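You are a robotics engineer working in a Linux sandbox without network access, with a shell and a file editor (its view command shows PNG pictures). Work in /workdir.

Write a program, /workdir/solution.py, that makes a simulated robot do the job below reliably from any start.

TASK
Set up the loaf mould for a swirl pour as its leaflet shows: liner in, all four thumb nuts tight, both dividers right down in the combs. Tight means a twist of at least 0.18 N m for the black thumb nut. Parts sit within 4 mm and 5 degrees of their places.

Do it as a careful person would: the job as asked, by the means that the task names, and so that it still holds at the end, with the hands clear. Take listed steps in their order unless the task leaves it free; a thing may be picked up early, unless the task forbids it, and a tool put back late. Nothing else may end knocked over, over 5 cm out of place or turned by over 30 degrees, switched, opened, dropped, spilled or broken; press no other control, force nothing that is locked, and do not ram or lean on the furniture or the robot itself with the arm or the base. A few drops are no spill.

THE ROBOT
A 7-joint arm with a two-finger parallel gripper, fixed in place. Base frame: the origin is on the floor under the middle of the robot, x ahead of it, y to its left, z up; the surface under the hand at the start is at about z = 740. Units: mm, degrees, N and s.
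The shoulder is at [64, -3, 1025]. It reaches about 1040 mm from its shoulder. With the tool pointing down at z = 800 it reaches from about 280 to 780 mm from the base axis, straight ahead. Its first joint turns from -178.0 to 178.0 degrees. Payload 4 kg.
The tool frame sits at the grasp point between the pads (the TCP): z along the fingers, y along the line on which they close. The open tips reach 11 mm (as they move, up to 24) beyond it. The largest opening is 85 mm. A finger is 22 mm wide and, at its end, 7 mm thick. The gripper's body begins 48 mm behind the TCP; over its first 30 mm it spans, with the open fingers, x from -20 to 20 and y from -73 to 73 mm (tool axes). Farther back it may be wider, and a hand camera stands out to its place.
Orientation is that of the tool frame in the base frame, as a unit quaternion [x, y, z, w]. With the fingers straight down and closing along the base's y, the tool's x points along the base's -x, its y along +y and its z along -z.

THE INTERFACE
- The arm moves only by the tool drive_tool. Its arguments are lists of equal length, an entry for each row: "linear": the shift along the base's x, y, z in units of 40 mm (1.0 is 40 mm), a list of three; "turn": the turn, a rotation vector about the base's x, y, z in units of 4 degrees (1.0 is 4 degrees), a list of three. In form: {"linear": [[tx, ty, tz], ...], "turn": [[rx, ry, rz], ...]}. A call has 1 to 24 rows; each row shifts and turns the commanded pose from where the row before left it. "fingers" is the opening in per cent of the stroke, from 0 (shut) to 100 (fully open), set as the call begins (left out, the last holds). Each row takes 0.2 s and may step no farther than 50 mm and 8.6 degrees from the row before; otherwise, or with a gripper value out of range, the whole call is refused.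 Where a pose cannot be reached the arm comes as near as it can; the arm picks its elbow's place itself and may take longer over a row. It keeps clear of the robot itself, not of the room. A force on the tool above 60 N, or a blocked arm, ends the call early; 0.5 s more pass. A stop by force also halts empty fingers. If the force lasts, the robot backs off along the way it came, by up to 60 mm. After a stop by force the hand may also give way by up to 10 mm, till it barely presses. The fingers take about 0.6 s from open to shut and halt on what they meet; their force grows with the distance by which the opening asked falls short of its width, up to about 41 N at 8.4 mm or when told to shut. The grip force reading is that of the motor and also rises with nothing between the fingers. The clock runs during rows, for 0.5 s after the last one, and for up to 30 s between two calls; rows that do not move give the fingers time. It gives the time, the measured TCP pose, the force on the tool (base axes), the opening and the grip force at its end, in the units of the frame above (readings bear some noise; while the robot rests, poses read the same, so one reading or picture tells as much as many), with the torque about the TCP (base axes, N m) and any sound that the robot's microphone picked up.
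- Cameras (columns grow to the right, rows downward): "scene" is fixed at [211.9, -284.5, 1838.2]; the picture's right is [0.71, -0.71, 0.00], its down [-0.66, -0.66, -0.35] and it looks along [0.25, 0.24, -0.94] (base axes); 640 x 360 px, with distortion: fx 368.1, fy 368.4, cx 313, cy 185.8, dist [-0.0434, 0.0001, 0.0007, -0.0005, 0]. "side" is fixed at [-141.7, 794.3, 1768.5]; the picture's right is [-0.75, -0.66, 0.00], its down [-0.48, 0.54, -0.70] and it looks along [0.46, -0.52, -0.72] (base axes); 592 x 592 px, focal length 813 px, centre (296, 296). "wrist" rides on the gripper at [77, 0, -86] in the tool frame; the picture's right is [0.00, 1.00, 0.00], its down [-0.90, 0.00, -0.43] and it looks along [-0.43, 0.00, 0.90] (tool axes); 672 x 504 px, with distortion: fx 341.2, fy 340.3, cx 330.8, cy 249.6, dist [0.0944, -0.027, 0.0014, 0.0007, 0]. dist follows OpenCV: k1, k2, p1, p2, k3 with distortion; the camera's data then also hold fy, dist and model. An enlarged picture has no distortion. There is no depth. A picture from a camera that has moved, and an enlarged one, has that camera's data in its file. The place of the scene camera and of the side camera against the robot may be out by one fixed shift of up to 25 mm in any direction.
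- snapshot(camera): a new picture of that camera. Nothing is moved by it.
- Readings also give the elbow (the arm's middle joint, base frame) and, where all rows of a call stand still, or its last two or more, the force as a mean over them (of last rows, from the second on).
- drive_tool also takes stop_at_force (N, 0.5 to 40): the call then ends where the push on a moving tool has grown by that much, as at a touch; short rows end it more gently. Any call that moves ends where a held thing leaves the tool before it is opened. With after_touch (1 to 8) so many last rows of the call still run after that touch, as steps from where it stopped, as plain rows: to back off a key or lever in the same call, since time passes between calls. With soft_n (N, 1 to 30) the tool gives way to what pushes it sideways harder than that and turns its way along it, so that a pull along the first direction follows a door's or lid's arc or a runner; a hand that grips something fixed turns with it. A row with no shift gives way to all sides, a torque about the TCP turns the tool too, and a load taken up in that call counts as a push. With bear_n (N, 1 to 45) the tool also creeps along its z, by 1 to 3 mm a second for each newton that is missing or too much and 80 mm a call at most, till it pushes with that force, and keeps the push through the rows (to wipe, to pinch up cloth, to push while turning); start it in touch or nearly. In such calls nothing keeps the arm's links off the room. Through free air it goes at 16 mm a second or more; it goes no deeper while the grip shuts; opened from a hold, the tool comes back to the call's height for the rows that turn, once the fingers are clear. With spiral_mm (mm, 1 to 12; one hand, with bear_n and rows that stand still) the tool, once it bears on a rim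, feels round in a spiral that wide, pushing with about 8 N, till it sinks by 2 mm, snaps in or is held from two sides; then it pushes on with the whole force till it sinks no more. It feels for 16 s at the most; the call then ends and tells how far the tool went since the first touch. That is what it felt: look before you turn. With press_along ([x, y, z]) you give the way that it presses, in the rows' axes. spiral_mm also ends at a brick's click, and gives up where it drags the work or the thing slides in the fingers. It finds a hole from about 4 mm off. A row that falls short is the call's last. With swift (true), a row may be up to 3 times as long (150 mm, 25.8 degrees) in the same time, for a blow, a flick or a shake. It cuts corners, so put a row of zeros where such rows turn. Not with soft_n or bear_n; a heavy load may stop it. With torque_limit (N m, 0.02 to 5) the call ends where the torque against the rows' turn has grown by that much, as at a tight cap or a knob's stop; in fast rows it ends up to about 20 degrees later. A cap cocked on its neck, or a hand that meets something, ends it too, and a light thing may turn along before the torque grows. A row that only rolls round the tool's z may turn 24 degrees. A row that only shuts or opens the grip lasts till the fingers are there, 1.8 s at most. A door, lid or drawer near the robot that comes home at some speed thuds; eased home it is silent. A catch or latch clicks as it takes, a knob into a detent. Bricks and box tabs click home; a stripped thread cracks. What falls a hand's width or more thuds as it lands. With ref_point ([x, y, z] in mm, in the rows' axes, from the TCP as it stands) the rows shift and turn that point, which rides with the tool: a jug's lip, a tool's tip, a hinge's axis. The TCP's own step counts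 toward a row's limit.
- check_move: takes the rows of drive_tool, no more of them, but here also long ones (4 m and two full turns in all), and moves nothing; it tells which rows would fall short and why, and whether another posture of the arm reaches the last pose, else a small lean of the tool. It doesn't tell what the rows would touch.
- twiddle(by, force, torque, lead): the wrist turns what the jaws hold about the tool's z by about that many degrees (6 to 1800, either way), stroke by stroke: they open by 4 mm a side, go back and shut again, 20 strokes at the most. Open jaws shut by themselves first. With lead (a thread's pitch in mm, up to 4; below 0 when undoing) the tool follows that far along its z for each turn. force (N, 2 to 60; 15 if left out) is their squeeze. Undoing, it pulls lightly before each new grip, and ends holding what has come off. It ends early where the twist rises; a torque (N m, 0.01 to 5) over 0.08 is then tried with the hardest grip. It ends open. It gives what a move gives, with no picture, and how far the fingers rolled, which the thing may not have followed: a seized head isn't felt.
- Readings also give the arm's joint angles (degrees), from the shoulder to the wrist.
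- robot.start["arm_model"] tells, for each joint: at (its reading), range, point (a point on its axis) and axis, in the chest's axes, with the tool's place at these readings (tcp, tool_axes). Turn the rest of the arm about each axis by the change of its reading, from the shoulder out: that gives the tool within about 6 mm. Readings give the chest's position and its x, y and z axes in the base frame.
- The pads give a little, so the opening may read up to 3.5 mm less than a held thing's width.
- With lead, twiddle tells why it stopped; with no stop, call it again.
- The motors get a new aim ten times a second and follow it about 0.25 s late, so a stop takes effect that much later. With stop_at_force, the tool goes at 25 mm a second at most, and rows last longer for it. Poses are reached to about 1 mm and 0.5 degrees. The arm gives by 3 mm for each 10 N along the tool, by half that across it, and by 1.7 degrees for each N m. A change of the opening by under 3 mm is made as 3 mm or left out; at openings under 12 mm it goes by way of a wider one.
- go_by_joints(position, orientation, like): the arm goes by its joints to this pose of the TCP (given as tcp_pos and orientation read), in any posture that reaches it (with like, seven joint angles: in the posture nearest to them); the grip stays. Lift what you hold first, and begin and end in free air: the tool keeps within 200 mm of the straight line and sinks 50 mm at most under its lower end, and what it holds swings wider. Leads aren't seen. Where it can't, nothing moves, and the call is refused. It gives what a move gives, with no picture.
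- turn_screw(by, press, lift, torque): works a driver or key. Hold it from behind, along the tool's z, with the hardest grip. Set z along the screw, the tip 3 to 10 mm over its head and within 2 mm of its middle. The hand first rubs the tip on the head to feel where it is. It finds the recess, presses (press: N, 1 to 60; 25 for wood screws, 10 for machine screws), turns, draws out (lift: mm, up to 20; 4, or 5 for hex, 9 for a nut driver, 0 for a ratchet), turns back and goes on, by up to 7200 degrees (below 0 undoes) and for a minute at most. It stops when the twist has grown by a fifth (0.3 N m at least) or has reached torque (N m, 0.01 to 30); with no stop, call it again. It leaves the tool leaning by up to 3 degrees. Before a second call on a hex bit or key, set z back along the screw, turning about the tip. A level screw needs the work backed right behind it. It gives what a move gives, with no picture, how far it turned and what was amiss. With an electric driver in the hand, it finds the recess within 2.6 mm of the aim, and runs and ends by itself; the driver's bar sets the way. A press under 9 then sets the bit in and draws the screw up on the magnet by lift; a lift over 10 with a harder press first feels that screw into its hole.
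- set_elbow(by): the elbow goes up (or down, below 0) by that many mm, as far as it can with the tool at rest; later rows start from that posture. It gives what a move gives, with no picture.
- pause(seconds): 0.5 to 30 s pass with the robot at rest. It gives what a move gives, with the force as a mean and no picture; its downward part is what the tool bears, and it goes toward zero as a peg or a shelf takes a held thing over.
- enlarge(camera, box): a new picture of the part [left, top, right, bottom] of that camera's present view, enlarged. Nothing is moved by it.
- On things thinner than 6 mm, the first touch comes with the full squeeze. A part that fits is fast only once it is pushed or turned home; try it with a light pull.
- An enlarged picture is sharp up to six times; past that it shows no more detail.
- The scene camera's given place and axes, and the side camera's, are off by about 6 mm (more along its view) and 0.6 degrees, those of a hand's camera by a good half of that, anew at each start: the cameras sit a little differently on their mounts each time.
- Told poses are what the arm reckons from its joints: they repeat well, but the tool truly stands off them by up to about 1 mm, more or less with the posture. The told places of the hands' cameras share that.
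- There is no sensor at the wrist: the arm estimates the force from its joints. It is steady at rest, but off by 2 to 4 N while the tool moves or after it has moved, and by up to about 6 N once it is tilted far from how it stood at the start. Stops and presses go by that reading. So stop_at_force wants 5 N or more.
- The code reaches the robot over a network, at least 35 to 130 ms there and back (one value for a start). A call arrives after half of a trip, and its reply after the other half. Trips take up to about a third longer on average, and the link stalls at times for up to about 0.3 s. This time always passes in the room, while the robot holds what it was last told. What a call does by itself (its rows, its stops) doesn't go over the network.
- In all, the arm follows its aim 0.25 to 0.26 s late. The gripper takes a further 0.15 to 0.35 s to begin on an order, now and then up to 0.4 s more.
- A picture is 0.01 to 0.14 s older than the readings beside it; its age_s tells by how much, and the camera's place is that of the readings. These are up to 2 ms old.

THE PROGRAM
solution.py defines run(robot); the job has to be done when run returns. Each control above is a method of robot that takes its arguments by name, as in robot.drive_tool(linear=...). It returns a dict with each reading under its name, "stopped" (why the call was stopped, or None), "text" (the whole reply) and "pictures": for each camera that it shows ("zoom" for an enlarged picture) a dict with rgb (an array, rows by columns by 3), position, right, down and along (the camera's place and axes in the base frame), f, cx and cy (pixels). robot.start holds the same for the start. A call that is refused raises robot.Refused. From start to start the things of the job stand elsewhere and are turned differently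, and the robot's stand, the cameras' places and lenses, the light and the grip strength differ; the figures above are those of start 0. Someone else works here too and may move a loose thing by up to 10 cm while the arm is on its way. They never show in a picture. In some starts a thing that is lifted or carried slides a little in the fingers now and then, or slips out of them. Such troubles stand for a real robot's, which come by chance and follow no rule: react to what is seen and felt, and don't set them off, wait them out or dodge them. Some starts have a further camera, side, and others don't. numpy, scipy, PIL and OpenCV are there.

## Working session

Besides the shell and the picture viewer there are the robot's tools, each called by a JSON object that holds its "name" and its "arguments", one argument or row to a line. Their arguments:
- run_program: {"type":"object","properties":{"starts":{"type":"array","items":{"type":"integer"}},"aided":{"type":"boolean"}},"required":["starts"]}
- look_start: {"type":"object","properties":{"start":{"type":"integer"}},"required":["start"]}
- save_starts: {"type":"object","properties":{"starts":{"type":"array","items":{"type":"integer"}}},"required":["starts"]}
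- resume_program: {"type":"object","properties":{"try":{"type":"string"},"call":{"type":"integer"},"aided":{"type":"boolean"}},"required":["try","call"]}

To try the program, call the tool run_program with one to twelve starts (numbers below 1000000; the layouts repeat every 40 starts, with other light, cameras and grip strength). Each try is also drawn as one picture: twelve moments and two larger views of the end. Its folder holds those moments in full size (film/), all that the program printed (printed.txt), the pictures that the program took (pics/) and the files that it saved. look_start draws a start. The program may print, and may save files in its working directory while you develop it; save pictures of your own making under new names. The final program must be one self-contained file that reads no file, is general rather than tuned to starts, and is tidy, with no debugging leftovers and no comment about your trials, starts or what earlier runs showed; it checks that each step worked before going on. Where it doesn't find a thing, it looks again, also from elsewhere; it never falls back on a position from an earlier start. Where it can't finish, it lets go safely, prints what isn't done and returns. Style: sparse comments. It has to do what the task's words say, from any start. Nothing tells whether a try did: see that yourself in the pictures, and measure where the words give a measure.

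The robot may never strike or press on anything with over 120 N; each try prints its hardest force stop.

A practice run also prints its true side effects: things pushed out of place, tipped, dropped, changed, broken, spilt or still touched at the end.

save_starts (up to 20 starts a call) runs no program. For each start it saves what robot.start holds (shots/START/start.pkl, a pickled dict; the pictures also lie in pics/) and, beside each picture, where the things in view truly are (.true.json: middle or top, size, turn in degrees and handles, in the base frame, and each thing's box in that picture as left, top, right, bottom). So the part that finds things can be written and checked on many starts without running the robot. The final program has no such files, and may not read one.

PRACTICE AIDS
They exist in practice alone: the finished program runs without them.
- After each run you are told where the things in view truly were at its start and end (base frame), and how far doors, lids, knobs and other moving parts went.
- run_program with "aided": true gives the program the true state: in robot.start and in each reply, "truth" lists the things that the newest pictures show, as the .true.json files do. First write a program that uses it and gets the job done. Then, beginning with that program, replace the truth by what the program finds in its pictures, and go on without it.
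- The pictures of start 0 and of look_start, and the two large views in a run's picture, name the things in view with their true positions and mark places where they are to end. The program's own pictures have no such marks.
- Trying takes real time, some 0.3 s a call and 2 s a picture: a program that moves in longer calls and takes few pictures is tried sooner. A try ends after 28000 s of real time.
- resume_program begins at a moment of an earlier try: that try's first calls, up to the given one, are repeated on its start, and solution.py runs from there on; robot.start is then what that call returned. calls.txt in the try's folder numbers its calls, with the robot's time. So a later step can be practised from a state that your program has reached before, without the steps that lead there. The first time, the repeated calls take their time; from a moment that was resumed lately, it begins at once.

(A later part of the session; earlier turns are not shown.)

{"name": "run_program", "arguments": {
  "starts": [282,284,288,291,293,298],
  "aided": false
}}

```text
start 282: the program ran to its end; ended at 3088 s after 1464 calls; force stops 0; side effects: none; picture: runs/049_start282/film.png
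truly, at the start (base frame, mm): grooved mould base middle [468.0, -40.0, 798.0], turned -88.0 degrees; purple mould liner middle [424.0, -285.0, 787.0], turned -87.0 degrees; long mould wall middle [425.0, 388.0, 789.0], turned -1.0 degrees; short mould wall middle [356.0, 197.0, 785.0], turned -91.0 degrees; red comb clamp middle [347.0, -387.0, 758.0], turned -87.0 degrees; swirl divider middle [423.0, 292.0, 801.0], turned -1.0 degrees; long mould wall middle [424.0, 338.0, 789.0], turned -1.0 degrees; short mould wall middle [486.0, 194.0, 785.0], turned -91.0 degrees; red comb clamp middle [513.0, -378.0, 758.0], turned -87.0 degrees; swirl divider middle [422.0, 247.0, 801.0], turned -1.0 degrees; black thumb nut middle [306.0, -457.0, 758.0], turned 175.0 degrees; black thumb nut middle [399.0, -459.0, 758.0], turned 3.0 degrees; black thumb nut middle [470.0, -479.0, 758.0], turned -1.0 degrees; black thumb nut middle [553.0, -434.0, 758.0], turned 100.0 degrees; slotted parts board middle [423.0, 290.0, 753.0], turned -91.0 degrees
truly, at the end (base frame, mm): grooved mould base middle [468.0, -39.0, 798.0], turned -87.0 degrees; purple mould liner middle [468.0, -41.0, 796.0], turned -177.0 degrees; long mould wall middle [428.0, -41.0, 790.0], turned -87.0 degrees; short mould wall middle [461.0, 85.0, 794.0], turned 93.0 degrees; red comb clamp middle [473.0, -160.0, 836.0], turned 93.0 degrees; swirl divider middle [417.0, 313.0, 768.0], turned 1.0 degrees; long mould wall middle [507.0, -37.0, 790.0], turned 93.0 degrees; short mould wall middle [474.0, -163.0, 794.0], turned 93.0 degrees; red comb clamp middle [461.0, 82.0, 836.0], turned -87.0 degrees; swirl divider middle [431.0, 374.0, 770.0], turned 7.0 degrees; black thumb nut middle [519.0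, 99.0, 850.0], turned 118.0 degrees; black thumb nut middle [403.0, 93.0, 850.0], turned 38.0 degrees; black thumb nut middle [417.0, -178.0, 850.0], turned 9.0 degrees; black thumb nut middle [533.0, -172.0, 850.0], turned 39.0 degrees; fittings board middle [428.0, -360.0, 745.0], turned -87.0 degrees
Stopped: the divider lies where the hand cannot take it. Not done: first divider, second divider.

start 284: the program ran to its end; ended at 1976 s after 805 calls; force stops 0; side effects: none; picture: runs/049_start284/film.png
truly, at the start (base frame, mm): grooved mould base middle [545.0, -29.0, 798.0], turned -90.0 degrees; purple mould liner middle [545.0, -278.0, 787.0], turned -87.0 degrees; long mould wall middle [563.0, 403.0, 789.0], turned -5.0 degrees; short mould wall middle [482.0, 216.0, 785.0], turned -95.0 degrees; red comb clamp middle [468.0, -380.0, 758.0], turned -87.0 degrees; swirl divider middle [555.0, 307.0, 801.0], turned -5.0 degrees; long mould wall middle [559.0, 353.0, 789.0], turned -5.0 degrees; short mould wall middle [612.0, 205.0, 785.0], turned -95.0 degrees; red comb clamp middle [634.0, -370.0, 758.0], turned -87.0 degrees; swirl divider middle [551.0, 262.0, 801.0], turned -5.0 degrees; black thumb nut middle [417.0, -497.0, 749.0], turned -27.0 degrees; black thumb nut middle [465.0, -456.0, 758.0], turned -148.0 degrees; black thumb nut middle [590.0, -448.0, 758.0], turned 3.0 degrees; black thumb nut middle [670.0, -458.0, 758.0], turned 88.0 degrees; fittings board middle [549.0, -353.0, 745.0], turned -87.0 degrees
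truly, at the end (base frame, mm): grooved mould base middle [544.0, -27.0, 798.0], turned -89.0 degrees; purple mould liner middle [545.0, -28.0, 796.0], turned -179.0 degrees; long mould wall middle [505.0, -29.0, 790.0], turned -89.0 degrees; short mould wall middle [546.0, -152.0, 794.0], turned -89.0 degrees; red comb clamp middle [546.0, -147.0, 836.0], turned 91.0 degrees; swirl divider middle [554.0, -26.0, 814.0], turned -89.0 degrees; long mould wall middle [584.0, -27.0, 790.0], turned 91.0 degrees; short mould wall middle [542.0, 96.0, 794.0], turned -89.0 degrees; red comb clamp middle [542.0, 94.0, 836.0], turned -88.0 degrees; swirl divider middle [535.0, -27.0, 814.0], turned -89.0 degrees; black thumb nut middle [605.0, -162.0, 850.0], turned -37.0 degrees; black thumb nut middle [599.0, 109.0, 850.0], turned -166.0 degrees; black thumb nut middle [489.0, -164.0, 850.0], turned -2.0 degrees; black thumb nut middle [483.0, 107.0, 850.0], turned 125.0 degrees; slotted parts board middle [555.0, 306.0, 753.0], turned -95.0 degrees; loaf mould leaflet middle [851.0, 232.0, 873.0], turned -90.0 degrees
The mould is set up.

start 288: the program ran to its end; ended at 2007 s after 770 calls; force stops 0; side effects: none; picture: runs/049_start288/film.png
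truly, at the start (base frame, mm): grooved mould base middle [572.0, 20.0, 798.0], turned -90.0 degrees; purple mould liner middle [563.0, -226.0, 787.0], turned -94.0 degrees; long mould wall middle [572.0, 446.0, 789.0], turned -6.0 degrees; short mould wall middle [487.0, 261.0, 785.0], turned -96.0 degrees; red comb clamp middle [474.0, -318.0, 758.0], turned -94.0 degrees; swirl divider middle [562.0, 350.0, 801.0], turned -6.0 degrees; long mould wall middle [567.0, 396.0, 789.0], turned -6.0 degrees; short mould wall middle [616.0, 247.0, 785.0], turned -96.0 degrees; red comb clamp middle [640.0, -329.0, 758.0], turned -94.0 degrees; swirl divider middle [557.0, 306.0, 801.0], turned -6.0 degrees; black thumb nut middle [461.0, -389.0, 758.0], turned 167.0 degrees; black thumb nut middle [517.0, -395.0, 758.0], turned -4.0 degrees; black thumb nut middle [640.0, -393.0, 758.0], turned 170.0 degrees; black thumb nut middle [697.0, -422.0, 758.0], turned 113.0 degrees; slotted parts board middle [562.0, 349.0, 753.0], turned -96.0 degrees
truly, at the end (base frame, mm): grooved mould base middle [571.0, 20.0, 798.0], turned -90.0 degrees; purple mould liner middle [572.0, 21.0, 796.0], turned 0.0 degrees; long mould wall middle [532.0, 19.0, 790.0], turned -90.0 degrees; short mould wall middle [571.0, -105.0, 794.0], turned -90.0 degrees; red comb clamp middle [572.0, -102.0, 836.0], turned 90.0 degrees; swirl divider middle [562.0, 20.0, 814.0], turned 90.0 degrees; long mould wall middle [610.0, 19.0, 790.0], turned 90.0 degrees; short mould wall middle [571.0, 143.0, 794.0], turned -90.0 degrees; red comb clamp middle [572.0, 140.0, 836.0], turned -89.0 degrees; swirl divider middle [582.0, 20.0, 814.0], turned 90.0 degrees; black thumb nut middle [513.0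, 155.0, 850.0], turned -135.0 degrees; black thumb nut middle [629.0, 155.0, 850.0], turned -50.0 degrees; black thumb nut middle [513.0, -116.0, 850.0], turned 153.0 degrees; black thumb nut middle [629.0, -116.0, 850.0], turned 50.0 degrees; fittings board middle [558.0, -301.0, 745.0], turned -94.0 degrees; carton leaflet middle [891.0, -200.0, 873.0], turned -90.0 degrees
The mould is set up.

start 291: the program ran to its end; ended at 1966 s after 788 calls; force stops 0; side effects: none; picture: runs/049_start291/film.png
truly, at the start (base frame, mm): grooved mould base middle [560.0, -45.0, 798.0], turned -93.0 degrees; purple mould liner middle [551.0, -285.0, 787.0], turned -92.0 degrees; long mould wall middle [595.0, 391.0, 789.0], turned 1.0 degrees; short mould wall middle [532.0, 197.0, 785.0], turned -89.0 degrees; red comb clamp middle [464.0, -379.0, 758.0], turned -92.0 degrees; swirl divider middle [596.0, 295.0, 801.0], turned 1.0 degrees; long mould wall middle [595.0, 341.0, 789.0], turned 1.0 degrees; short mould wall middle [662.0, 198.0, 785.0], turned -89.0 degrees; red comb clamp middle [630.0, -386.0, 758.0], turned -92.0 degrees; swirl divider middle [596.0, 250.0, 801.0], turned 1.0 degrees; black thumb nut middle [439.0, -452.0, 758.0], turned -2.0 degrees; black thumb nut middle [503.0, -441.0, 758.0], turned 63.0 degrees; black thumb nut middle [579.0, -458.0, 758.0], turned -2.0 degrees; black thumb nut middle [699.0, -453.0, 758.0], turned 84.0 degrees; fittings board middle [548.0, -360.0, 745.0], turned -92.0 degrees; carton leaflet middle [891.0, -250.0, 873.0], turned -90.0 degrees
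truly, at the end (base frame, mm): grooved mould base middle [560.0, -45.0, 798.0], turned -93.0 degrees; purple mould liner middle [559.0, -45.0, 796.0], turned 177.0 degrees; long mould wall middle [520.0, -43.0, 790.0], turned -93.0 degrees; short mould wall middle [554.0, -168.0, 794.0], turned -93.0 degrees; red comb clamp middle [554.0, -166.0, 836.0], turned 87.0 degrees; swirl divider middle [550.0, -45.0, 814.0], turned -93.0 degrees; long mould wall middle [600.0, -47.0, 790.0], turned 87.0 degrees; short mould wall middle [566.0, 79.0, 794.0], turned -92.0 degrees; red comb clamp middle [566.0, 76.0, 836.0], turned -93.0 degrees; swirl divider middle [571.0, -45.0, 814.0], turned -93.0 degrees; black thumb nut middle [625.0, 87.0, 850.0], turned -44.0 degrees; black thumb nut middle [509.0, 93.0, 850.0], turned 93.0 degrees; black thumb nut middle [496.0, -178.0, 850.0], turned 6.0 degrees; black thumb nut middle [612.0, -183.0, 850.0], turned -6.0 degrees; slotted parts board middle [596.0, 293.0, 753.0], turned -89.0 degrees; loaf mould leaflet middle [878.0, 280.0, 873.0], turned -87.0 degrees
The mould is set up.

start 293: the program ran to its end; ended at 1893 s after 766 calls; force stops 0; side effects: none; picture: runs/049_start293/film.png
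truly, at the start (base frame, mm): grooved mould base middle [422.0, -80.0, 798.0], turned -90.0 degrees; purple mould liner middle [378.0, -325.0, 787.0], turned -87.0 degrees; long mould wall middle [452.0, 336.0, 789.0], turned -3.0 degrees; short mould wall middle [376.0, 147.0, 785.0], turned -93.0 degrees; red comb clamp middle [301.0, -427.0, 758.0], turned -87.0 degrees; swirl divider middle [446.0, 240.0, 801.0], turned -3.0 degrees; long mould wall middle [449.0, 286.0, 789.0], turned -3.0 degrees; short mould wall middle [506.0, 139.0, 785.0], turned -93.0 degrees; red comb clamp middle [467.0, -417.0, 758.0], turned -87.0 degrees; swirl divider middle [444.0, 195.0, 801.0], turned -3.0 degrees; black thumb nut middle [284.0, -503.0, 758.0], turned 3.0 degrees; black thumb nut middle [378.0, -501.0, 758.0], turned 171.0 degrees; black thumb nut middle [423.0, -494.0, 758.0], turned 3.0 degrees; black thumb nut middle [545.0, -477.0, 758.0], turned 33.0 degrees; fittings board middle [383.0, -400.0, 745.0], turned -87.0 degrees; carton leaflet middle [741.0, -300.0, 873.0], turned -90.0 degrees
truly, at the end (base frame, mm): grooved mould base middle [421.0, -80.0, 798.0], turned -90.0 degrees; purple mould liner middle [421.0, -80.0, 796.0], turned -180.0 degrees; long mould wall middle [382.0, -80.0, 790.0], turned -90.0 degrees; short mould wall middle [422.0, -203.0, 794.0], turned -90.0 degrees; red comb clamp middle [422.0, -200.0, 836.0], turned 90.0 degrees; swirl divider middle [411.0, -80.0, 814.0], turned -90.0 degrees; long mould wall middle [461.0, -79.0, 790.0], turned 90.0 degrees; short mould wall middle [421.0, 44.0, 794.0], turned -90.0 degrees; red comb clamp middle [421.0, 41.0, 836.0], turned -89.0 degrees; swirl divider middle [432.0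, -79.0, 814.0], turned -90.0 degrees; black thumb nut middle [364.0, -216.0, 850.0], turned -2.0 degrees; black thumb nut middle [363.0, 55.0, 850.0], turned -145.0 degrees; black thumb nut middle [479.0, 56.0, 850.0], turned -66.0 degrees; black thumb nut middle [480.0, -215.0, 850.0], turned -35.0 degrees; slotted parts board middle [446.0, 239.0, 753.0], turned -93.0 degrees; loaf mould leaflet middle [737.0, 193.0, 873.0], turned -91.0 degrees
The mould is set up.

start 298: the program ran to its end; ended at 2049 s after 786 calls; force stops 0; side effects: none; picture: runs/049_start298/film.png
truly, at the start (base frame, mm): grooved mould base middle [425.0, -89.0, 798.0], turned -90.0 degrees; purple mould liner middle [484.0, -332.0, 787.0], turned -92.0 degrees; long mould wall middle [432.0, 355.0, 789.0], turned 5.0 degrees; short mould wall middle [383.0, 157.0, 785.0], turned -85.0 degrees; red comb clamp middle [397.0, -426.0, 758.0], turned -92.0 degrees; swirl divider middle [439.0, 259.0, 801.0], turned 5.0 degrees; long mould wall middle [436.0, 305.0, 789.0], turned 5.0 degrees; short mould wall middle [512.0, 168.0, 785.0], turned -85.0 degrees; red comb clamp middle [596.0, -434.0, 758.0], turned 97.0 degrees; swirl divider middle [443.0, 214.0, 801.0], turned 5.0 degrees; black thumb nut middle [374.0, -543.0, 753.0], turned -178.0 degrees; black thumb nut middle [424.0, -516.0, 758.0], turned -24.0 degrees; black thumb nut middle [512.0, -505.0, 758.0], turned -2.0 degrees; black thumb nut middle [587.0, -520.0, 758.0], turned -30.0 degrees; carton leaflet middle [791.0, -300.0, 873.0], turned -90.0 degrees; fittings board middle [481.0, -407.0, 745.0], turned -92.0 degrees
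truly, at the end (base frame, mm): grooved mould base middle [424.0, -89.0, 798.0], turned -90.0 degrees; purple mould liner middle [423.0, -89.0, 796.0], turned -180.0 degrees; long mould wall middle [384.0, -89.0, 790.0], turned -90.0 degrees; short mould wall middle [425.0, -213.0, 794.0], turned -89.0 degrees; red comb clamp middle [425.0, -210.0, 836.0], turned 90.0 degrees; swirl divider middle [414.0, -90.0, 814.0], turned -89.0 degrees; long mould wall middle [464.0, -88.0, 790.0], turned 90.0 degrees; short mould wall middle [423.0, 35.0, 794.0], turned -89.0 degrees; red comb clamp middle [423.0, 32.0, 836.0], turned -90.0 degrees; swirl divider middle [434.0, -89.0, 814.0], turned -89.0 degrees; black thumb nut middle [483.0, -224.0, 850.0], turned -121.0 degrees; black thumb nut middle [365.0, 46.0, 850.0], turned 36.0 degrees; black thumb nut middle [481.0, 47.0, 850.0], turned -20.0 degrees; black thumb nut middle [367.0, -225.0, 850.0], turned -57.0 degrees; slotted parts board middle [440.0, 257.0, 753.0], turned -85.0 degrees
The mould is set up.
```

```bash
cd /workdir && cmp solution.py final_v2.py && ls runs/049_start282 && ls runs/049_start282/film && cat runs/049_start282/printed.txt && ls runs/049_start282/pics | wc -l && head -c 1500 runs/049_start282/calls.txt
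```

```text
calls.txt
film
film.png
pics
printed.txt
solution.py
00_0s.png
01_59s.png
02_155s.png
03_246s.png
04_382s.png
05_736s.png
06_908s.png
07_1307s.png
08_1651s.png
09_2077s.png
10_2852s.png
11_3088s.png
Stopped: the divider lies where the hand cannot take it. Not done: first divider, second divider.
640
1 0.1 s snapshot
2 6.9 s go_by_joints
3 8.0 s pause
4 8.1 s snapshot
5 13.4 s go_by_joints
6 14.2 s drive_tool
7 15.3 s pause
8 15.4 s snapshot
9 18.4 s go_by_joints
10 19.4 s drive_tool
11 20.5 s pause
12 20.6 s snapshot
13 21.6 s drive_tool
14 29.3 s go_by_joints
15 30.1 s drive_tool
16 31.2 s pause
17 31.4 s snapshot
18 33.8 s go_by_joints
19 34.6 s drive_tool
20 35.7 s pause
21 35.8 s snapshot
22 43.8 s go_by_joints
23 44.8 s drive_tool
24 45.9 s pause
25 46.0 s snapshot
26 47.0 s drive_tool
27 50.2 s go_by_joints
28 51.0 s drive_tool
29 52.1 s pause
30 52.2 s snapshot
31 59.3 s go_by_joints
32 60.4 s pause
33 60.5 s snapshot
34 62.5 s go_by_joints
35 63.5 s pause
36 63.7 s snapshot
37 70.0 s go_by_joints
38 71.1 s pause
39 71.2 s snapshot
40 73.2 s go_by_joints
41 74.3 s pause
42 74.4 s snapshot
43 76.7 s go_by_joints
44 77.8 s pause
45 77.9 s snapshot
46 79.9 s go_by_joints
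47 81.0 s pause
48 81.1 s snapshot
49 84.6 s go_by_joints
50 85.6 s drive_tool
51 86.7 s pause
52 86.8 s snapshot
53 88.3 s drive_tool
54 91.7 s drive_tool
55 92.9 s drive_tool
56 94.1 s drive_tool
57 97.9 s drive_tool
58 99.0 s pause
59 99.1 s snapshot
60 100.0 s drive_tool
61 104.6 s drive_tool
62 107.6 s drive_tool
63 108.4 s drive_tool
64 109.9 s drive_tool
65 111.0 s pause
66 111.1 s snapshot
67 112.1 s drive_tool
68 113.5 s drive_tool
69 115.0 s drive_tool
70 116.2 s drive_tool
71 117.6 s drive_tool
72 118.7 s pause
73 118.8 s snapshot
74 120.4 s drive_tool
75 121.5 s pause
76 121.6 s snapshot
```

View /workdir/runs/049_start282/film.png

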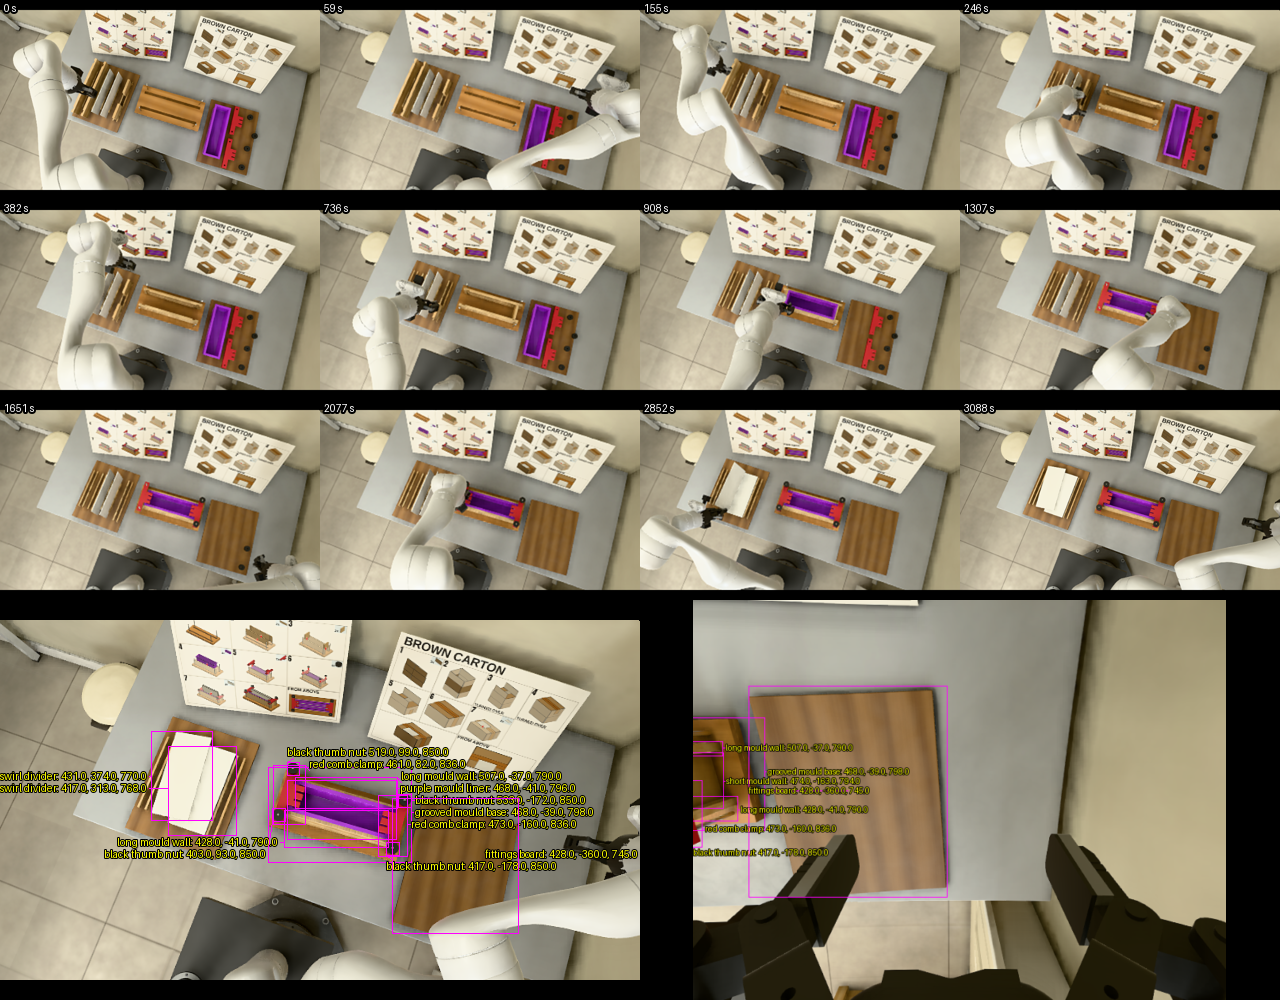

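```bash
cd /workdir && awk '$2>2150' runs/049_start282/calls.txt | awk '{printf "%s:%s:%s ", $1, int($2), substr($4,1,2)} END{print ""}' | fold -w 220; ls runs/049_start282/pics | tail -5; cat mont.py; grep -n "pause" runs/049_start282/calls.txt | head -0; awk '{d=$2-p; if($4=="pause" && d>2.3 && d<3.2 && q=="drive_tool") print; p=$2; q=$4}' runs/049_start282/calls.txt
```

```text
938:2150:dr 939:2151:pa 940:2152:sn 941:2152:en 942:2154:dr 943:2171:tw 944:2172:dr 945:2173:dr 946:2176:go 947:2177:dr 948:2178:pa 949:2178:sn 950:2179:en 951:2181:dr 952:2193:tw 953:2194:dr 954:2195:dr 955:2196:pa 956:
2196:sn 957:2197:en 958:2198:dr 959:2200:go 960:2201:dr 961:2202:pa 962:2202:sn 963:2202:en 964:2204:dr 965:2209:go 966:2210:pa 967:2210:sn 968:2215:go 969:2216:pa 970:2216:sn 971:2222:go 972:2224:pa 973:2224:sn 974:2226
:go 975:2227:pa 976:2227:sn 977:2229:go 978:2230:dr 979:2231:pa 980:2231:sn 981:2233:dr 982:2236:dr 983:2237:dr 984:2238:dr 985:2242:dr 986:2243:pa 987:2243:sn 988:2244:dr 989:2248:dr 990:2249:dr 991:2250:dr 992:2251:pa 
993:2251:sn 994:2252:dr 995:2253:pa 996:2253:sn 997:2254:dr 998:2255:pa 999:2255:sn 1000:2260:dr 1001:2261:dr 1002:2265:dr 1003:2266:dr 1004:2267:dr 1005:2268:dr 1006:2271:dr 1007:2274:dr 1008:2275:dr 1009:2276:pa 1010:2
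276:sn 1011:2278:dr 1012:2280:go 1013:2281:dr 1014:2282:pa 1015:2282:sn 1016:2284:dr 1017:2285:go 1018:2286:dr 1019:2287:pa 1020:2288:sn 1021:2290:dr 1022:2291:dr 1023:2292:pa 1024:2292:sn 1025:2294:dr 1026:2295:dr 1027:
2296:pa 1028:2296:sn 1029:2298:dr 1030:2299:dr 1031:2300:pa 1032:2300:sn 1033:2310:dr 1034:2315:dr 1035:2317:dr 1036:2319:go 1037:2320:dr 1038:2321:dr 1039:2322:dr 1040:2323:pa 1041:2323:sn 1042:2325:dr 1043:2326:pa 1044
:2326:sn 1045:2327:dr 1046:2329:pa 1047:2329:sn 1048:2331:dr 1049:2334:dr 1050:2335:dr 1051:2336:dr 1052:2341:dr 1053:2345:dr 1054:2350:dr 1055:2351:dr 1056:2352:dr 1057:2353:pa 1058:2353:sn 1059:2354:dr 1060:2358:dr 106
1:2359:dr 1062:2360:dr 1063:2361:pa 1064:2361:sn 1065:2362:dr 1066:2363:pa 1067:2363:sn 1068:2364:dr 1069:2365:pa 1070:2365:sn 1071:2367:dr 1072:2372:dr 1073:2373:dr 1074:2374:dr 1075:2375:dr 1076:2376:pa 1077:2377:sn 10
78:2378:dr 1079:2381:dr 1080:2382:dr 1081:2383:dr 1082:2384:pa 1083:2384:sn 1084:2385:dr 1085:2386:pa 1086:2386:sn 1087:2387:dr 1088:2389:pa 1089:2389:sn 1090:2394:dr 1091:2398:dr 1092:2403:dr 1093:2404:dr 1094:2405:dr 1
095:2409:dr 1096:2410:dr 1097:2412:dr 1098:2413:dr 1099:2415:dr 1100:2420:dr 1101:2424:dr 1102:2426:dr 1103:2428:go 1104:2429:dr 1105:2430:pa 1106:2430:sn 1107:2433:dr 1108:2434:dr 1109:2435:pa 1110:2435:sn 1111:2438:dr 
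1112:2439:dr 1113:2440:pa 1114:2440:sn 1115:2443:dr 1116:2444:dr 1117:2445:pa 1118:2445:sn 1119:2447:dr 1120:2448:dr 1121:2449:pa 1122:2449:sn 1123:2451:dr 1124:2452:dr 1125:2453:pa 1126:2453:sn 1127:2473:dr 1128:2476:dr
 1129:2477:dr 1130:2478:pa 1131:2478:sn 1132:2480:dr 1133:2482:go 1134:2483:dr 1135:2484:pa 1136:2484:sn 1137:2486:dr 1138:2487:dr 1139:2488:pa 1140:2488:sn 1141:2491:dr 1142:2492:dr 1143:2493:pa 1144:2493:sn 1145:2495:d
r 1146:2496:dr 1147:2497:pa 1148:2497:sn 1149:2499:dr 1150:2500:dr 1151:2501:pa 1152:2501:sn 1153:2518:dr 1154:2523:dr 1155:2524:go 1156:2525:dr 1157:2526:pa 1158:2526:sn 1159:2529:dr 1160:2530:dr 1161:2531:pa 1162:2531:
sn 1163:2534:dr 1164:2536:go 1165:2537:dr 1166:2538:pa 1167:2538:sn 1168:2540:dr 1169:2541:dr 1170:2542:pa 1171:2542:sn 1172:2544:dr 1173:2545:dr 1174:2546:pa 1175:2546:sn 1176:2548:dr 1177:2550:go 1178:2551:dr 1179:2552
:pa 1180:2552:sn 1181:2573:dr 1182:2574:dr 1183:2575:dr 1184:2575:dr 1185:2576:dr 1186:2577:pa 1187:2577:sn 1188:2579:dr 1189:2582:dr 1190:2583:dr 1191:2585:dr 1192:2586:dr 1193:2587:dr 1194:2588:dr 1195:2592:dr 1196:259
3:dr 1197:2594:pa 1198:2594:sn 1199:2597:dr 1200:2598:dr 1201:2599:pa 1202:2599:sn 1203:2601:dr 1204:2602:go 1205:2603:dr 1206:2604:pa 1207:2605:sn 1208:2607:dr 1209:2608:dr 1210:2609:pa 1211:2609:sn 1212:2611:dr 1213:26
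12:dr 1214:2613:pa 1215:2613:sn 1216:2615:dr 1217:2616:dr 1218:2617:pa 1219:2617:sn 1220:2636:dr 1221:2639:dr 1222:2640:dr 1223:2641:pa 1224:2641:sn 1225:2643:dr 1226:2645:go 1227:2646:dr 1228:2647:pa 1229:2647:sn 1230:2
649:dr 1231:2650:dr 1232:2651:pa 1233:2651:sn 1234:2653:dr 1235:2654:dr 1236:2655:pa 1237:2655:sn 1238:2657:dr 1239:2658:dr 1240:2659:pa 1241:2660:sn 1242:2662:dr 1243:2662:dr 1244:2663:pa 1245:2664:sn 1246:2685:dr 1247:
2689:dr 1248:2691:go 1249:2692:dr 1250:2693:pa 1251:2693:sn 1252:2696:dr 1253:2697:dr 1254:2698:pa 1255:2698:sn 1256:2700:dr 1257:2703:go 1258:2703:dr 1259:2705:pa 1260:2705:sn 1261:2707:dr 1262:2708:dr 1263:2709:pa 1264
:2709:sn 1265:2711:dr 1266:2712:dr 1267:2713:pa 1268:2713:sn 1269:2715:dr 1270:2717:go 1271:2718:dr 1272:2719:pa 1273:2719:sn 1274:2743:dr 1275:2746:dr 1276:2748:go 1277:2749:dr 1278:2750:dr 1279:2750:dr 1280:2752:pa 128
1:2752:sn 1282:2753:dr 1283:2756:dr 1284:2758:dr 1285:2759:dr 1286:2760:dr 1287:2763:pa 1288:2765:dr 1289:2769:dr 1290:2774:dr 1291:2777:dr 1292:2779:go 1293:2780:dr 1294:2781:pa 1295:2781:sn 1296:2783:dr 1297:2784:dr 12
98:2785:pa 1299:2785:sn 1300:2787:dr 1301:2788:dr 1302:2789:pa 1303:2789:sn 1304:2792:dr 1305:2793:dr 1306:2794:pa 1307:2794:sn 1308:2796:dr 1309:2797:dr 1310:2798:pa 1311:2798:sn 1312:2800:dr 1313:2801:dr 1314:2802:pa 1
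315:2802:sn 1316:2827:dr 1317:2829:dr 1318:2829:dr 1319:2830:dr 1320:2831:pa 1321:2831:sn 1322:2832:dr 1323:2833:pa 1324:2834:sn 1325:2834:dr 1326:2836:pa 1327:2836:sn 1328:2838:dr 1329:2841:dr 1330:2842:dr 1331:2843:dr 
1332:2845:dr 1333:2847:dr 1334:2848:dr 1335:2849:pa 1336:2850:sn 1337:2852:dr 1338:2853:pa 1339:2853:sn 1340:2856:dr 1341:2858:dr 1342:2859:dr 1343:2860:dr 1344:2861:dr 1345:2866:dr 1346:2870:dr 1347:2875:dr 1348:2877:dr
 1349:2880:go 1350:2881:dr 1351:2882:dr 1352:2883:dr 1353:2884:pa 1354:2884:sn 1355:2885:dr 1356:2890:dr 1357:2895:dr 1358:2898:dr 1359:2900:go 1360:2901:dr 1361:2902:pa 1362:2902:sn 1363:2904:dr 1364:2906:go 1365:2907:d
r 1366:2908:pa 1367:2908:sn 1368:2911:dr 1369:2912:dr 1370:2913:pa 1371:2913:sn 1372:2915:dr 1373:2916:dr 1374:2917:pa 1375:2917:sn 1376:2919:dr 1377:2920:dr 1378:2921:pa 1379:2921:sn 1380:2923:dr 1381:2924:dr 1382:2925:
pa 1383:2925:sn 1384:2943:dr 1385:2946:dr 1386:2947:dr 1387:2948:pa 1388:2948:sn 1389:2951:dr 1390:2952:go 1391:2953:dr 1392:2954:pa 1393:2954:sn 1394:2957:dr 1395:2958:go 1396:2959:dr 1397:2960:pa 1398:2960:sn 1399:2962
:dr 1400:2963:dr 1401:2964:pa 1402:2965:sn 1403:2967:dr 1404:2967:dr 1405:2968:pa 1406:2969:sn 1407:2971:dr 1408:2971:dr 1409:2973:pa 1410:2973:sn 1411:2991:dr 1412:2996:dr 1413:2998:go 1414:2998:dr 1415:3000:pa 1416:300
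0:sn 1417:3003:dr 1418:3003:dr 1419:3004:pa 1420:3005:sn 1421:3007:dr 1422:3009:go 1423:3010:dr 1424:3011:pa 1425:3011:sn 1426:3014:dr 1427:3014:dr 1428:3016:pa 1429:3016:sn 1430:3018:dr 1431:3019:dr 1432:3020:pa 1433:30
20:sn 1434:3022:dr 1435:3023:go 1436:3024:dr 1437:3025:pa 1438:3026:sn 1439:3043:dr 1440:3047:dr 1441:3048:dr 1442:3049:pa 1443:3049:sn 1444:3052:dr 1445:3053:dr 1446:3054:pa 1447:3054:sn 1448:3056:dr 1449:3057:dr 1450:3
058:pa 1451:3058:sn 1452:3060:dr 1453:3061:dr 1454:3062:pa 1455:3062:sn 1456:3064:dr 1457:3065:dr 1458:3066:pa 1459:3066:sn 1460:3068:dr 1461:3069:dr 1462:3070:pa 1463:3070:sn 1464:3087:dr 
988_zoom.png
997_wrist.json
997_wrist.png
998_zoom.json
998_zoom.png
import sys, cv2, numpy as np
def mont(files, cols, out, scale=1.0, labels=None):
    ims=[cv2.imread(f) if isinstance(f,str) else f for f in files]
    h=max(i.shape[0] for i in ims); w=max(i.shape[1] for i in ims)
    rows=(len(ims)+cols-1)//cols
    M=np.zeros((rows*h,cols*w,3),np.uint8)
    for k,i in enumerate(ims):
        i=i.copy()
        if labels: cv2.putText(i,str(labels[k]),(5,20),0,0.6,(0,255,0),2)
        M[k//cols*h:k//cols*h+i.shape[0],k%cols*w:k%cols*w+i.shape[1]]=i
    if scale!=1: M=cv2.resize(M,None,fx=scale,fy=scale,interpolation=cv2.INTER_AREA if scale<1 else cv2.INTER_CUBIC)
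    cv2.imwrite(out,M)
if __name__=='__main__':
    mont(sys.argv[4:],int(sys.argv[2]),sys.argv[1],float(sys.argv[3]),[f.split('/')[-1][:-4] for f in sys.argv[4:]])
1287 2763.2 s pause
```

```bash
cd /workdir && ls runs/049_start282/pics | grep png | sort -n | tr '\n' ' ' | fold -w 220 | tail -9; grep -cE "snapshot|enlarge" runs/049_start282/calls.txt; cat runs/049_start282/pics/997_wrist.json; cat ld.py; cat e24.py; cat dev.py
```

```text
m.png 909_wrist.png 912_zoom.png 913_wrist.png 917_zoom.png 924_wrist.png 925_zoom.png 937_zoom.png 942_zoom.png 948_zoom.png 954_zoom.png 959_zoom.png 960_wrist.png 963_zoom.png 964_wrist.png 968_zoom.png 975_wrist.png 
976_zoom.png 987_wrist.png 988_zoom.png 997_wrist.png 998_zoom.png 1006_wrist.png 1007_zoom.png 1015_wrist.png 1016_zoom.png 1023_wrist.png 1024_zoom.png 1029_wrist.png 1030_zoom.png 1034_wrist.png 1037_wrist.png 1040_wr
ist.png 1043_wrist.png 1047_wrist.png 1054_wrist.png 1060_wrist.png 1063_wrist.png 1066_wrist.png 1077_wrist.png 1082_wrist.png 1087_wrist.png 1091_wrist.png 1095_wrist.png 1099_wrist.png 1109_wrist.png 1112_wrist.png 11
15_wrist.png 1126_wrist.png 1132_wrist.png 1135_wrist.png 1138_wrist.png 1145_wrist.png 1151_wrist.png 1154_wrist.png 1157_wrist.png 1174_wrist.png 1179_wrist.png 1183_wrist.png 1187_wrist.png 1191_wrist.png 1195_wrist.p
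ng 1200_wrist.png 1205_wrist.png 1209_wrist.png 1213_wrist.png 1217_wrist.png 1221_wrist.png 1227_wrist.png 1231_wrist.png 1236_wrist.png 1240_wrist.png 1244_wrist.png 1249_wrist.png 1257_wrist.png 1268_wrist.png 1272_wr
ist.png 1277_wrist.png 1281_wrist.png 1285_wrist.png 1289_wrist.png 1294_wrist.png 1299_wrist.png 1303_wrist.png 1307_wrist.png 1311_wrist.png 1315_wrist.png 1321_wrist.png 1325_wrist.png 1330_wrist.png 1335_wrist.png 13
39_wrist.png 1344_wrist.png 1352_wrist.png 1366_wrist.png 1370_wrist.png 1374_wrist.png 1378_wrist.png 1382_wrist.png 1386_wrist.png 1392_wrist.png 1395_wrist.png 1398_wrist.png 1407_wrist.png 1411_wrist.png 1426_wrist.p
ng 1434_wrist.png 1439_wrist.png 1443_wrist.png 1447_wrist.png 1451_wrist.png 1455_wrist.png 1460_wrist.png 1465_wrist.png 1470_wrist.png 1474_wrist.png 1478_wrist.png 1482_wrist.png 1488_wrist.png 1493_wrist.png 1498_wr
ist.png 1502_wrist.png 1506_wrist.png 1511_wrist.png 1516_wrist.png 1520_wrist.png 1524_wrist.png 1528_wrist.png 1532_wrist.png 1536_wrist.png 317
{"position": [560.0, 161.3, 988.5], "right": [0.8379, -0.5458, -0.0007], "down": [-0.4929, -0.7571, 0.4288], "along": [-0.2345, -0.359, -0.9034], "f": 341.2, "cx": 330.8, "cy": 249.6, "fy": 340.3, "dist": [0.0944, -0.027, 0.0014, 0.0007, 0], "model": "radial", "age_s": 0.033}import pickle,glob,time
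for f in sorted(glob.glob('/workdir/src/[a-z]*_*.py')): exec(compile(open(f).read(),f,'exec'))
np.set_printoptions(precision=2,suppress=True,linewidth=200)
from mont import mont
def pz(T): return f'[{T[0,3]:.2f} {T[1,3]:.2f} {T[2,3]:.2f} y{yaw_of(T):.2f} t{tilt_of(T):.2f}]'
def logviews(s):
    log,T=pickle.load(open(f'/workdir/runs/005_start{s}/log.pkl','rb'))
    x=pickle.load(open(f'/workdir/v/cal{s}.pkl','rb'))
    return {t:View(p,85,frame(x[6:9],x[9:12])) for t,st,p in log},T
def mkview(d):
    v=View.__new__(View); v.__dict__.update(d); return v
def shrink(v,k):
    w=mkview(v.__dict__); w.rgb=cv2.resize(v.rgb,None,fx=k,fy=k,interpolation=cv2.INTER_AREA); w.f=v.f*k; w.centre=(v.centre+.5)*k-.5; return w
def crop(fit,k=0,size=150,S=300):
    view,pts,pix,nor=fit.marks[k]
    c=view.project(apply(fit.T,(0,0,-6))); r=norm(view.project(apply(fit.T,(0,0,-6))+22*view.cam[:3,0])-c); sc=S/(2*r)
    M=np.float32([[sc,0,S/2-sc*c[0]],[0,sc,S/2-sc*c[1]]])
    im=cv2.warpAffine(view.rgb[...,::-1].copy(),M,(S,S),flags=cv2.INTER_CUBIC)
    q=view.project(apply(fit.T,pts)); e=((q-pix)*nor).sum(1)
    for a,x in zip(q,e): cv2.circle(im,tuple(np.rint(((a-c)*sc+S/2)*16).astype(int).tolist()),24,(0,255,0) if abs(x)<.8 else (0,0,255),-1,cv2.LINE_AA,4)
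    return im
import re,json,os
def getview(d,n):
    v=mkview(pickle.load(open(f'{d}/view{n:04d}.pkl','rb')))
    k=sorted(glob.glob(f'{d}/view*.pkl')).index(f'{d}/view{n:04d}.pkl')
    f=sorted([g for g in glob.glob(f'{d}/pics/*.png') if int(g.split('/')[-1].split('_')[0])>1],key=lambda g:int(g.split('/')[-1].split('_')[0]))
    v.rgb=cv2.imread(f[k])[...,::-1].copy(); return v
def sizes(pat='runs/02[78]_*'):
    for d in sorted(glob.glob(pat)):
        for l in open(d+'/log.txt'):
            m=re.search(r'#(\d+) size (.*) grip \[(.*?)\]\[(.*?)\].*TRUTH \[(.*?)\] tilt (\d+)',l)
            if m: yield d,int(m[1]),m[2],np.array(m[3].split(),float),np.array(m[4].split(),float),np.array(m[5].split(),float),int(m[6])

def run(robot):
    robot=Spy(robot); job=Job(robot)
    restore(job,'/workdir/resume.pkl')
    try:
        job.comb(1); log('AMISS',job.true_up())
        log('ALL DONE')
    except (Trouble,Slipped) as e: log('TROUBLE',repr(e)); print(repr(e))
    job.withdraw()

import pickle, time, os, sys
np.set_printoptions(precision=2,suppress=True,linewidth=200)
_L=open('log.txt','w'); _T0=time.time(); _N=[0]; _V=[]
def log(*a):
    print(f'{time.time()-_T0:5.0f} #{_N[0]}',*a,file=_L); _L.flush()
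def pz(T): return f'[{T[0,3]:.2f} {T[1,3]:.2f} {T[2,3]:.2f} y{yaw_of(T):.2f} t{tilt_of(T):.2f}]'
def p6(T): return f'{T[:3,3]}{turn_of(T)}'
class Spy:
    def __init__(s,r): s._r=r; s.start=r.start; s.Refused=r.Refused; s.truth=r.start.get('truth'); s.quiet=False
    def __getattr__(s,n):
        f=getattr(s._r,n)
        def g(**kw):
            r=f(**kw); _N[0]+=1
            if 'truth' in r: s.truth=r['truth']
            if 'tcp_pos' in r and n not in('snapshot','enlarge'):
                k={a:b for a,b in kw.items() if a not in('linear','turn','position','orientation','like')}
                d=np.sum(kw['linear'],0)*40 if 'linear' in kw else ''
                extra=[l for l in r['text'].split('\n') if not l.startswith(('t:','tcp_pos','orientation','wrist_force','moment','finger_gap','grip_force','joint','elbow','chest'))]
                extra=[l for l in extra if not l.startswith('mean force')]
                if n!='pause' or extra: log('   .',n[:5],len(kw.get('linear',[])),d,k,'t',r['t'],'p',*r['tcp_pos'],'F',*r['wrist_force'],'M',*r['moment'],'g',r['finger_gap'],r['grip_force'],'j',*np.round(r['joint angles']).astype(int),*[e[:60] for e in extra])
            return r
        return g
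_look=Arm.look
def look(s,box=None):
    v=_look(s,box); v.n=_N[0]
    pickle.dump({k:x for k,x in v.__dict__.items() if k!='rgb'},open(f'view{v.n:04d}.pkl','wb'))
    return v
Arm.look=look
SH={s.name:s for s in (BASE,LONG,SHORT,LINER,COMB,DIVIDER,NUT)}
def save(j,tag):
    st=dict(mend=j.arm.mend,bias=j.arm.bias,base=j.base,top=j.top,placed=[(s.name,T) for s,T in j.placed],held=j.held and j.held.name,grip=j.grip,n=_N[0],boards={s.name:T for s,T in j.boards.items()},source=j.source)
    pickle.dump(st,open(f'st_{tag}.pkl','wb')); log('SAVE',tag,_N[0])
def restore(j,f):
    st=pickle.load(open(f,'rb')); j.arm.mend,j.arm.bias,j.base,j.grip=st['mend'],st['bias'],st['base'],st['grip']
    j.top=st.get('top',760.); j.boards={s:st['boards'][s.name] for s in (BOARD,RACK)}; j.source=st.get('source'); j.placed=[(SH[n],T) for n,T in st['placed']]; j.held=SH.get(st['held']); _N[0]=st['n']; j.arm.take(j.arm.reply)
def draw(fit,name,scale=2):
    ims={}
    for view,pts,pix,nor in fit.marks:
        im=ims.setdefault(id(view),cv2.resize(view.rgb[...,::-1],None,fx=scale,fy=scale,interpolation=cv2.INTER_CUBIC))
        q=view.project(apply(fit.T,pts)); r=((q-pix)*nor).sum(1)
        for a,e in zip(q,r): cv2.circle(im,tuple(np.rint(((a+.5)*scale-.5)*16).astype(int).tolist()),24,(0,255,0) if abs(e)<.8 else (0,0,255),-1,cv2.LINE_AA,4)
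    for k,im in enumerate(ims.values()): cv2.imwrite(f'{name}_{k}.jpg',im)
def pf(f): return f'{pz(f.T)} sh{f.share:.2f}/{f.seen}'
DBG=[]

NAMES={'long wall':'long mould','short wall':'short mould','liner':'liner','comb':'comb','divider':'divider','thumb nut':'nut'}
def held_truth(j,T,shape=None):
    shape=shape or j.held; tr=j.arm.robot.truth
    if not tr: return ''
    th=tr['things'] if isinstance(tr,dict) else tr
    c=apply(T,(0,-14.5 if shape.name=='comb' else 0,-shape.size[2]/2))
    th=[x for x in th if NAMES[shape.name] in x['name']]
    if not th: return 'TRUTH none'
    x=min(th,key=lambda x:norm(np.array(x['centre'])-c))
    return f"TRUTH {np.round(T[:3,:3].T@(np.array(x['centre'])-c),1)} tilt {x['tilt']}/{tilt_of(T):.1f} yaw {x['yaw']}"
def resume(j,steps):
    if os.path.exists('/workdir/resume.pkl'):
        restore(j,'/workdir/resume.pkl'); n=len(j.placed)
        del steps[:{9:9,11:10,12:11}.get(n,n+1)]
def base_truth(j,T):
    tr=j.arm.robot.truth
    if not tr: return ''
    th=[x for x in (tr['things'] if isinstance(tr,dict) else tr) if 'base' in x['name']]
    return f"TRUTH {np.round(T[:3,:3].T@(np.array(th[0]['centre'])-T[:3,3]),1)[:2]}" if th else ''
```

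```bash
cd /workdir && P=runs/049_start282/pics; python3 mont.py v/a.png 4 0.6 $(for n in 1040 1043 1047 1054 1060 1063 1066 1077 1082 1087 1091 1095 1099 1109 1112 1115; do echo $P/${n}_wrist.png; done); python3 mont.py v/b.png 4 0.6 $(for n in 1126 1132 1135 1138 1145 1151 1154 1157 1174 1179 1183 1187 1191 1195 1249 1257; do echo $P/${n}_wrist.png; done)
```

```text
(no output)
```

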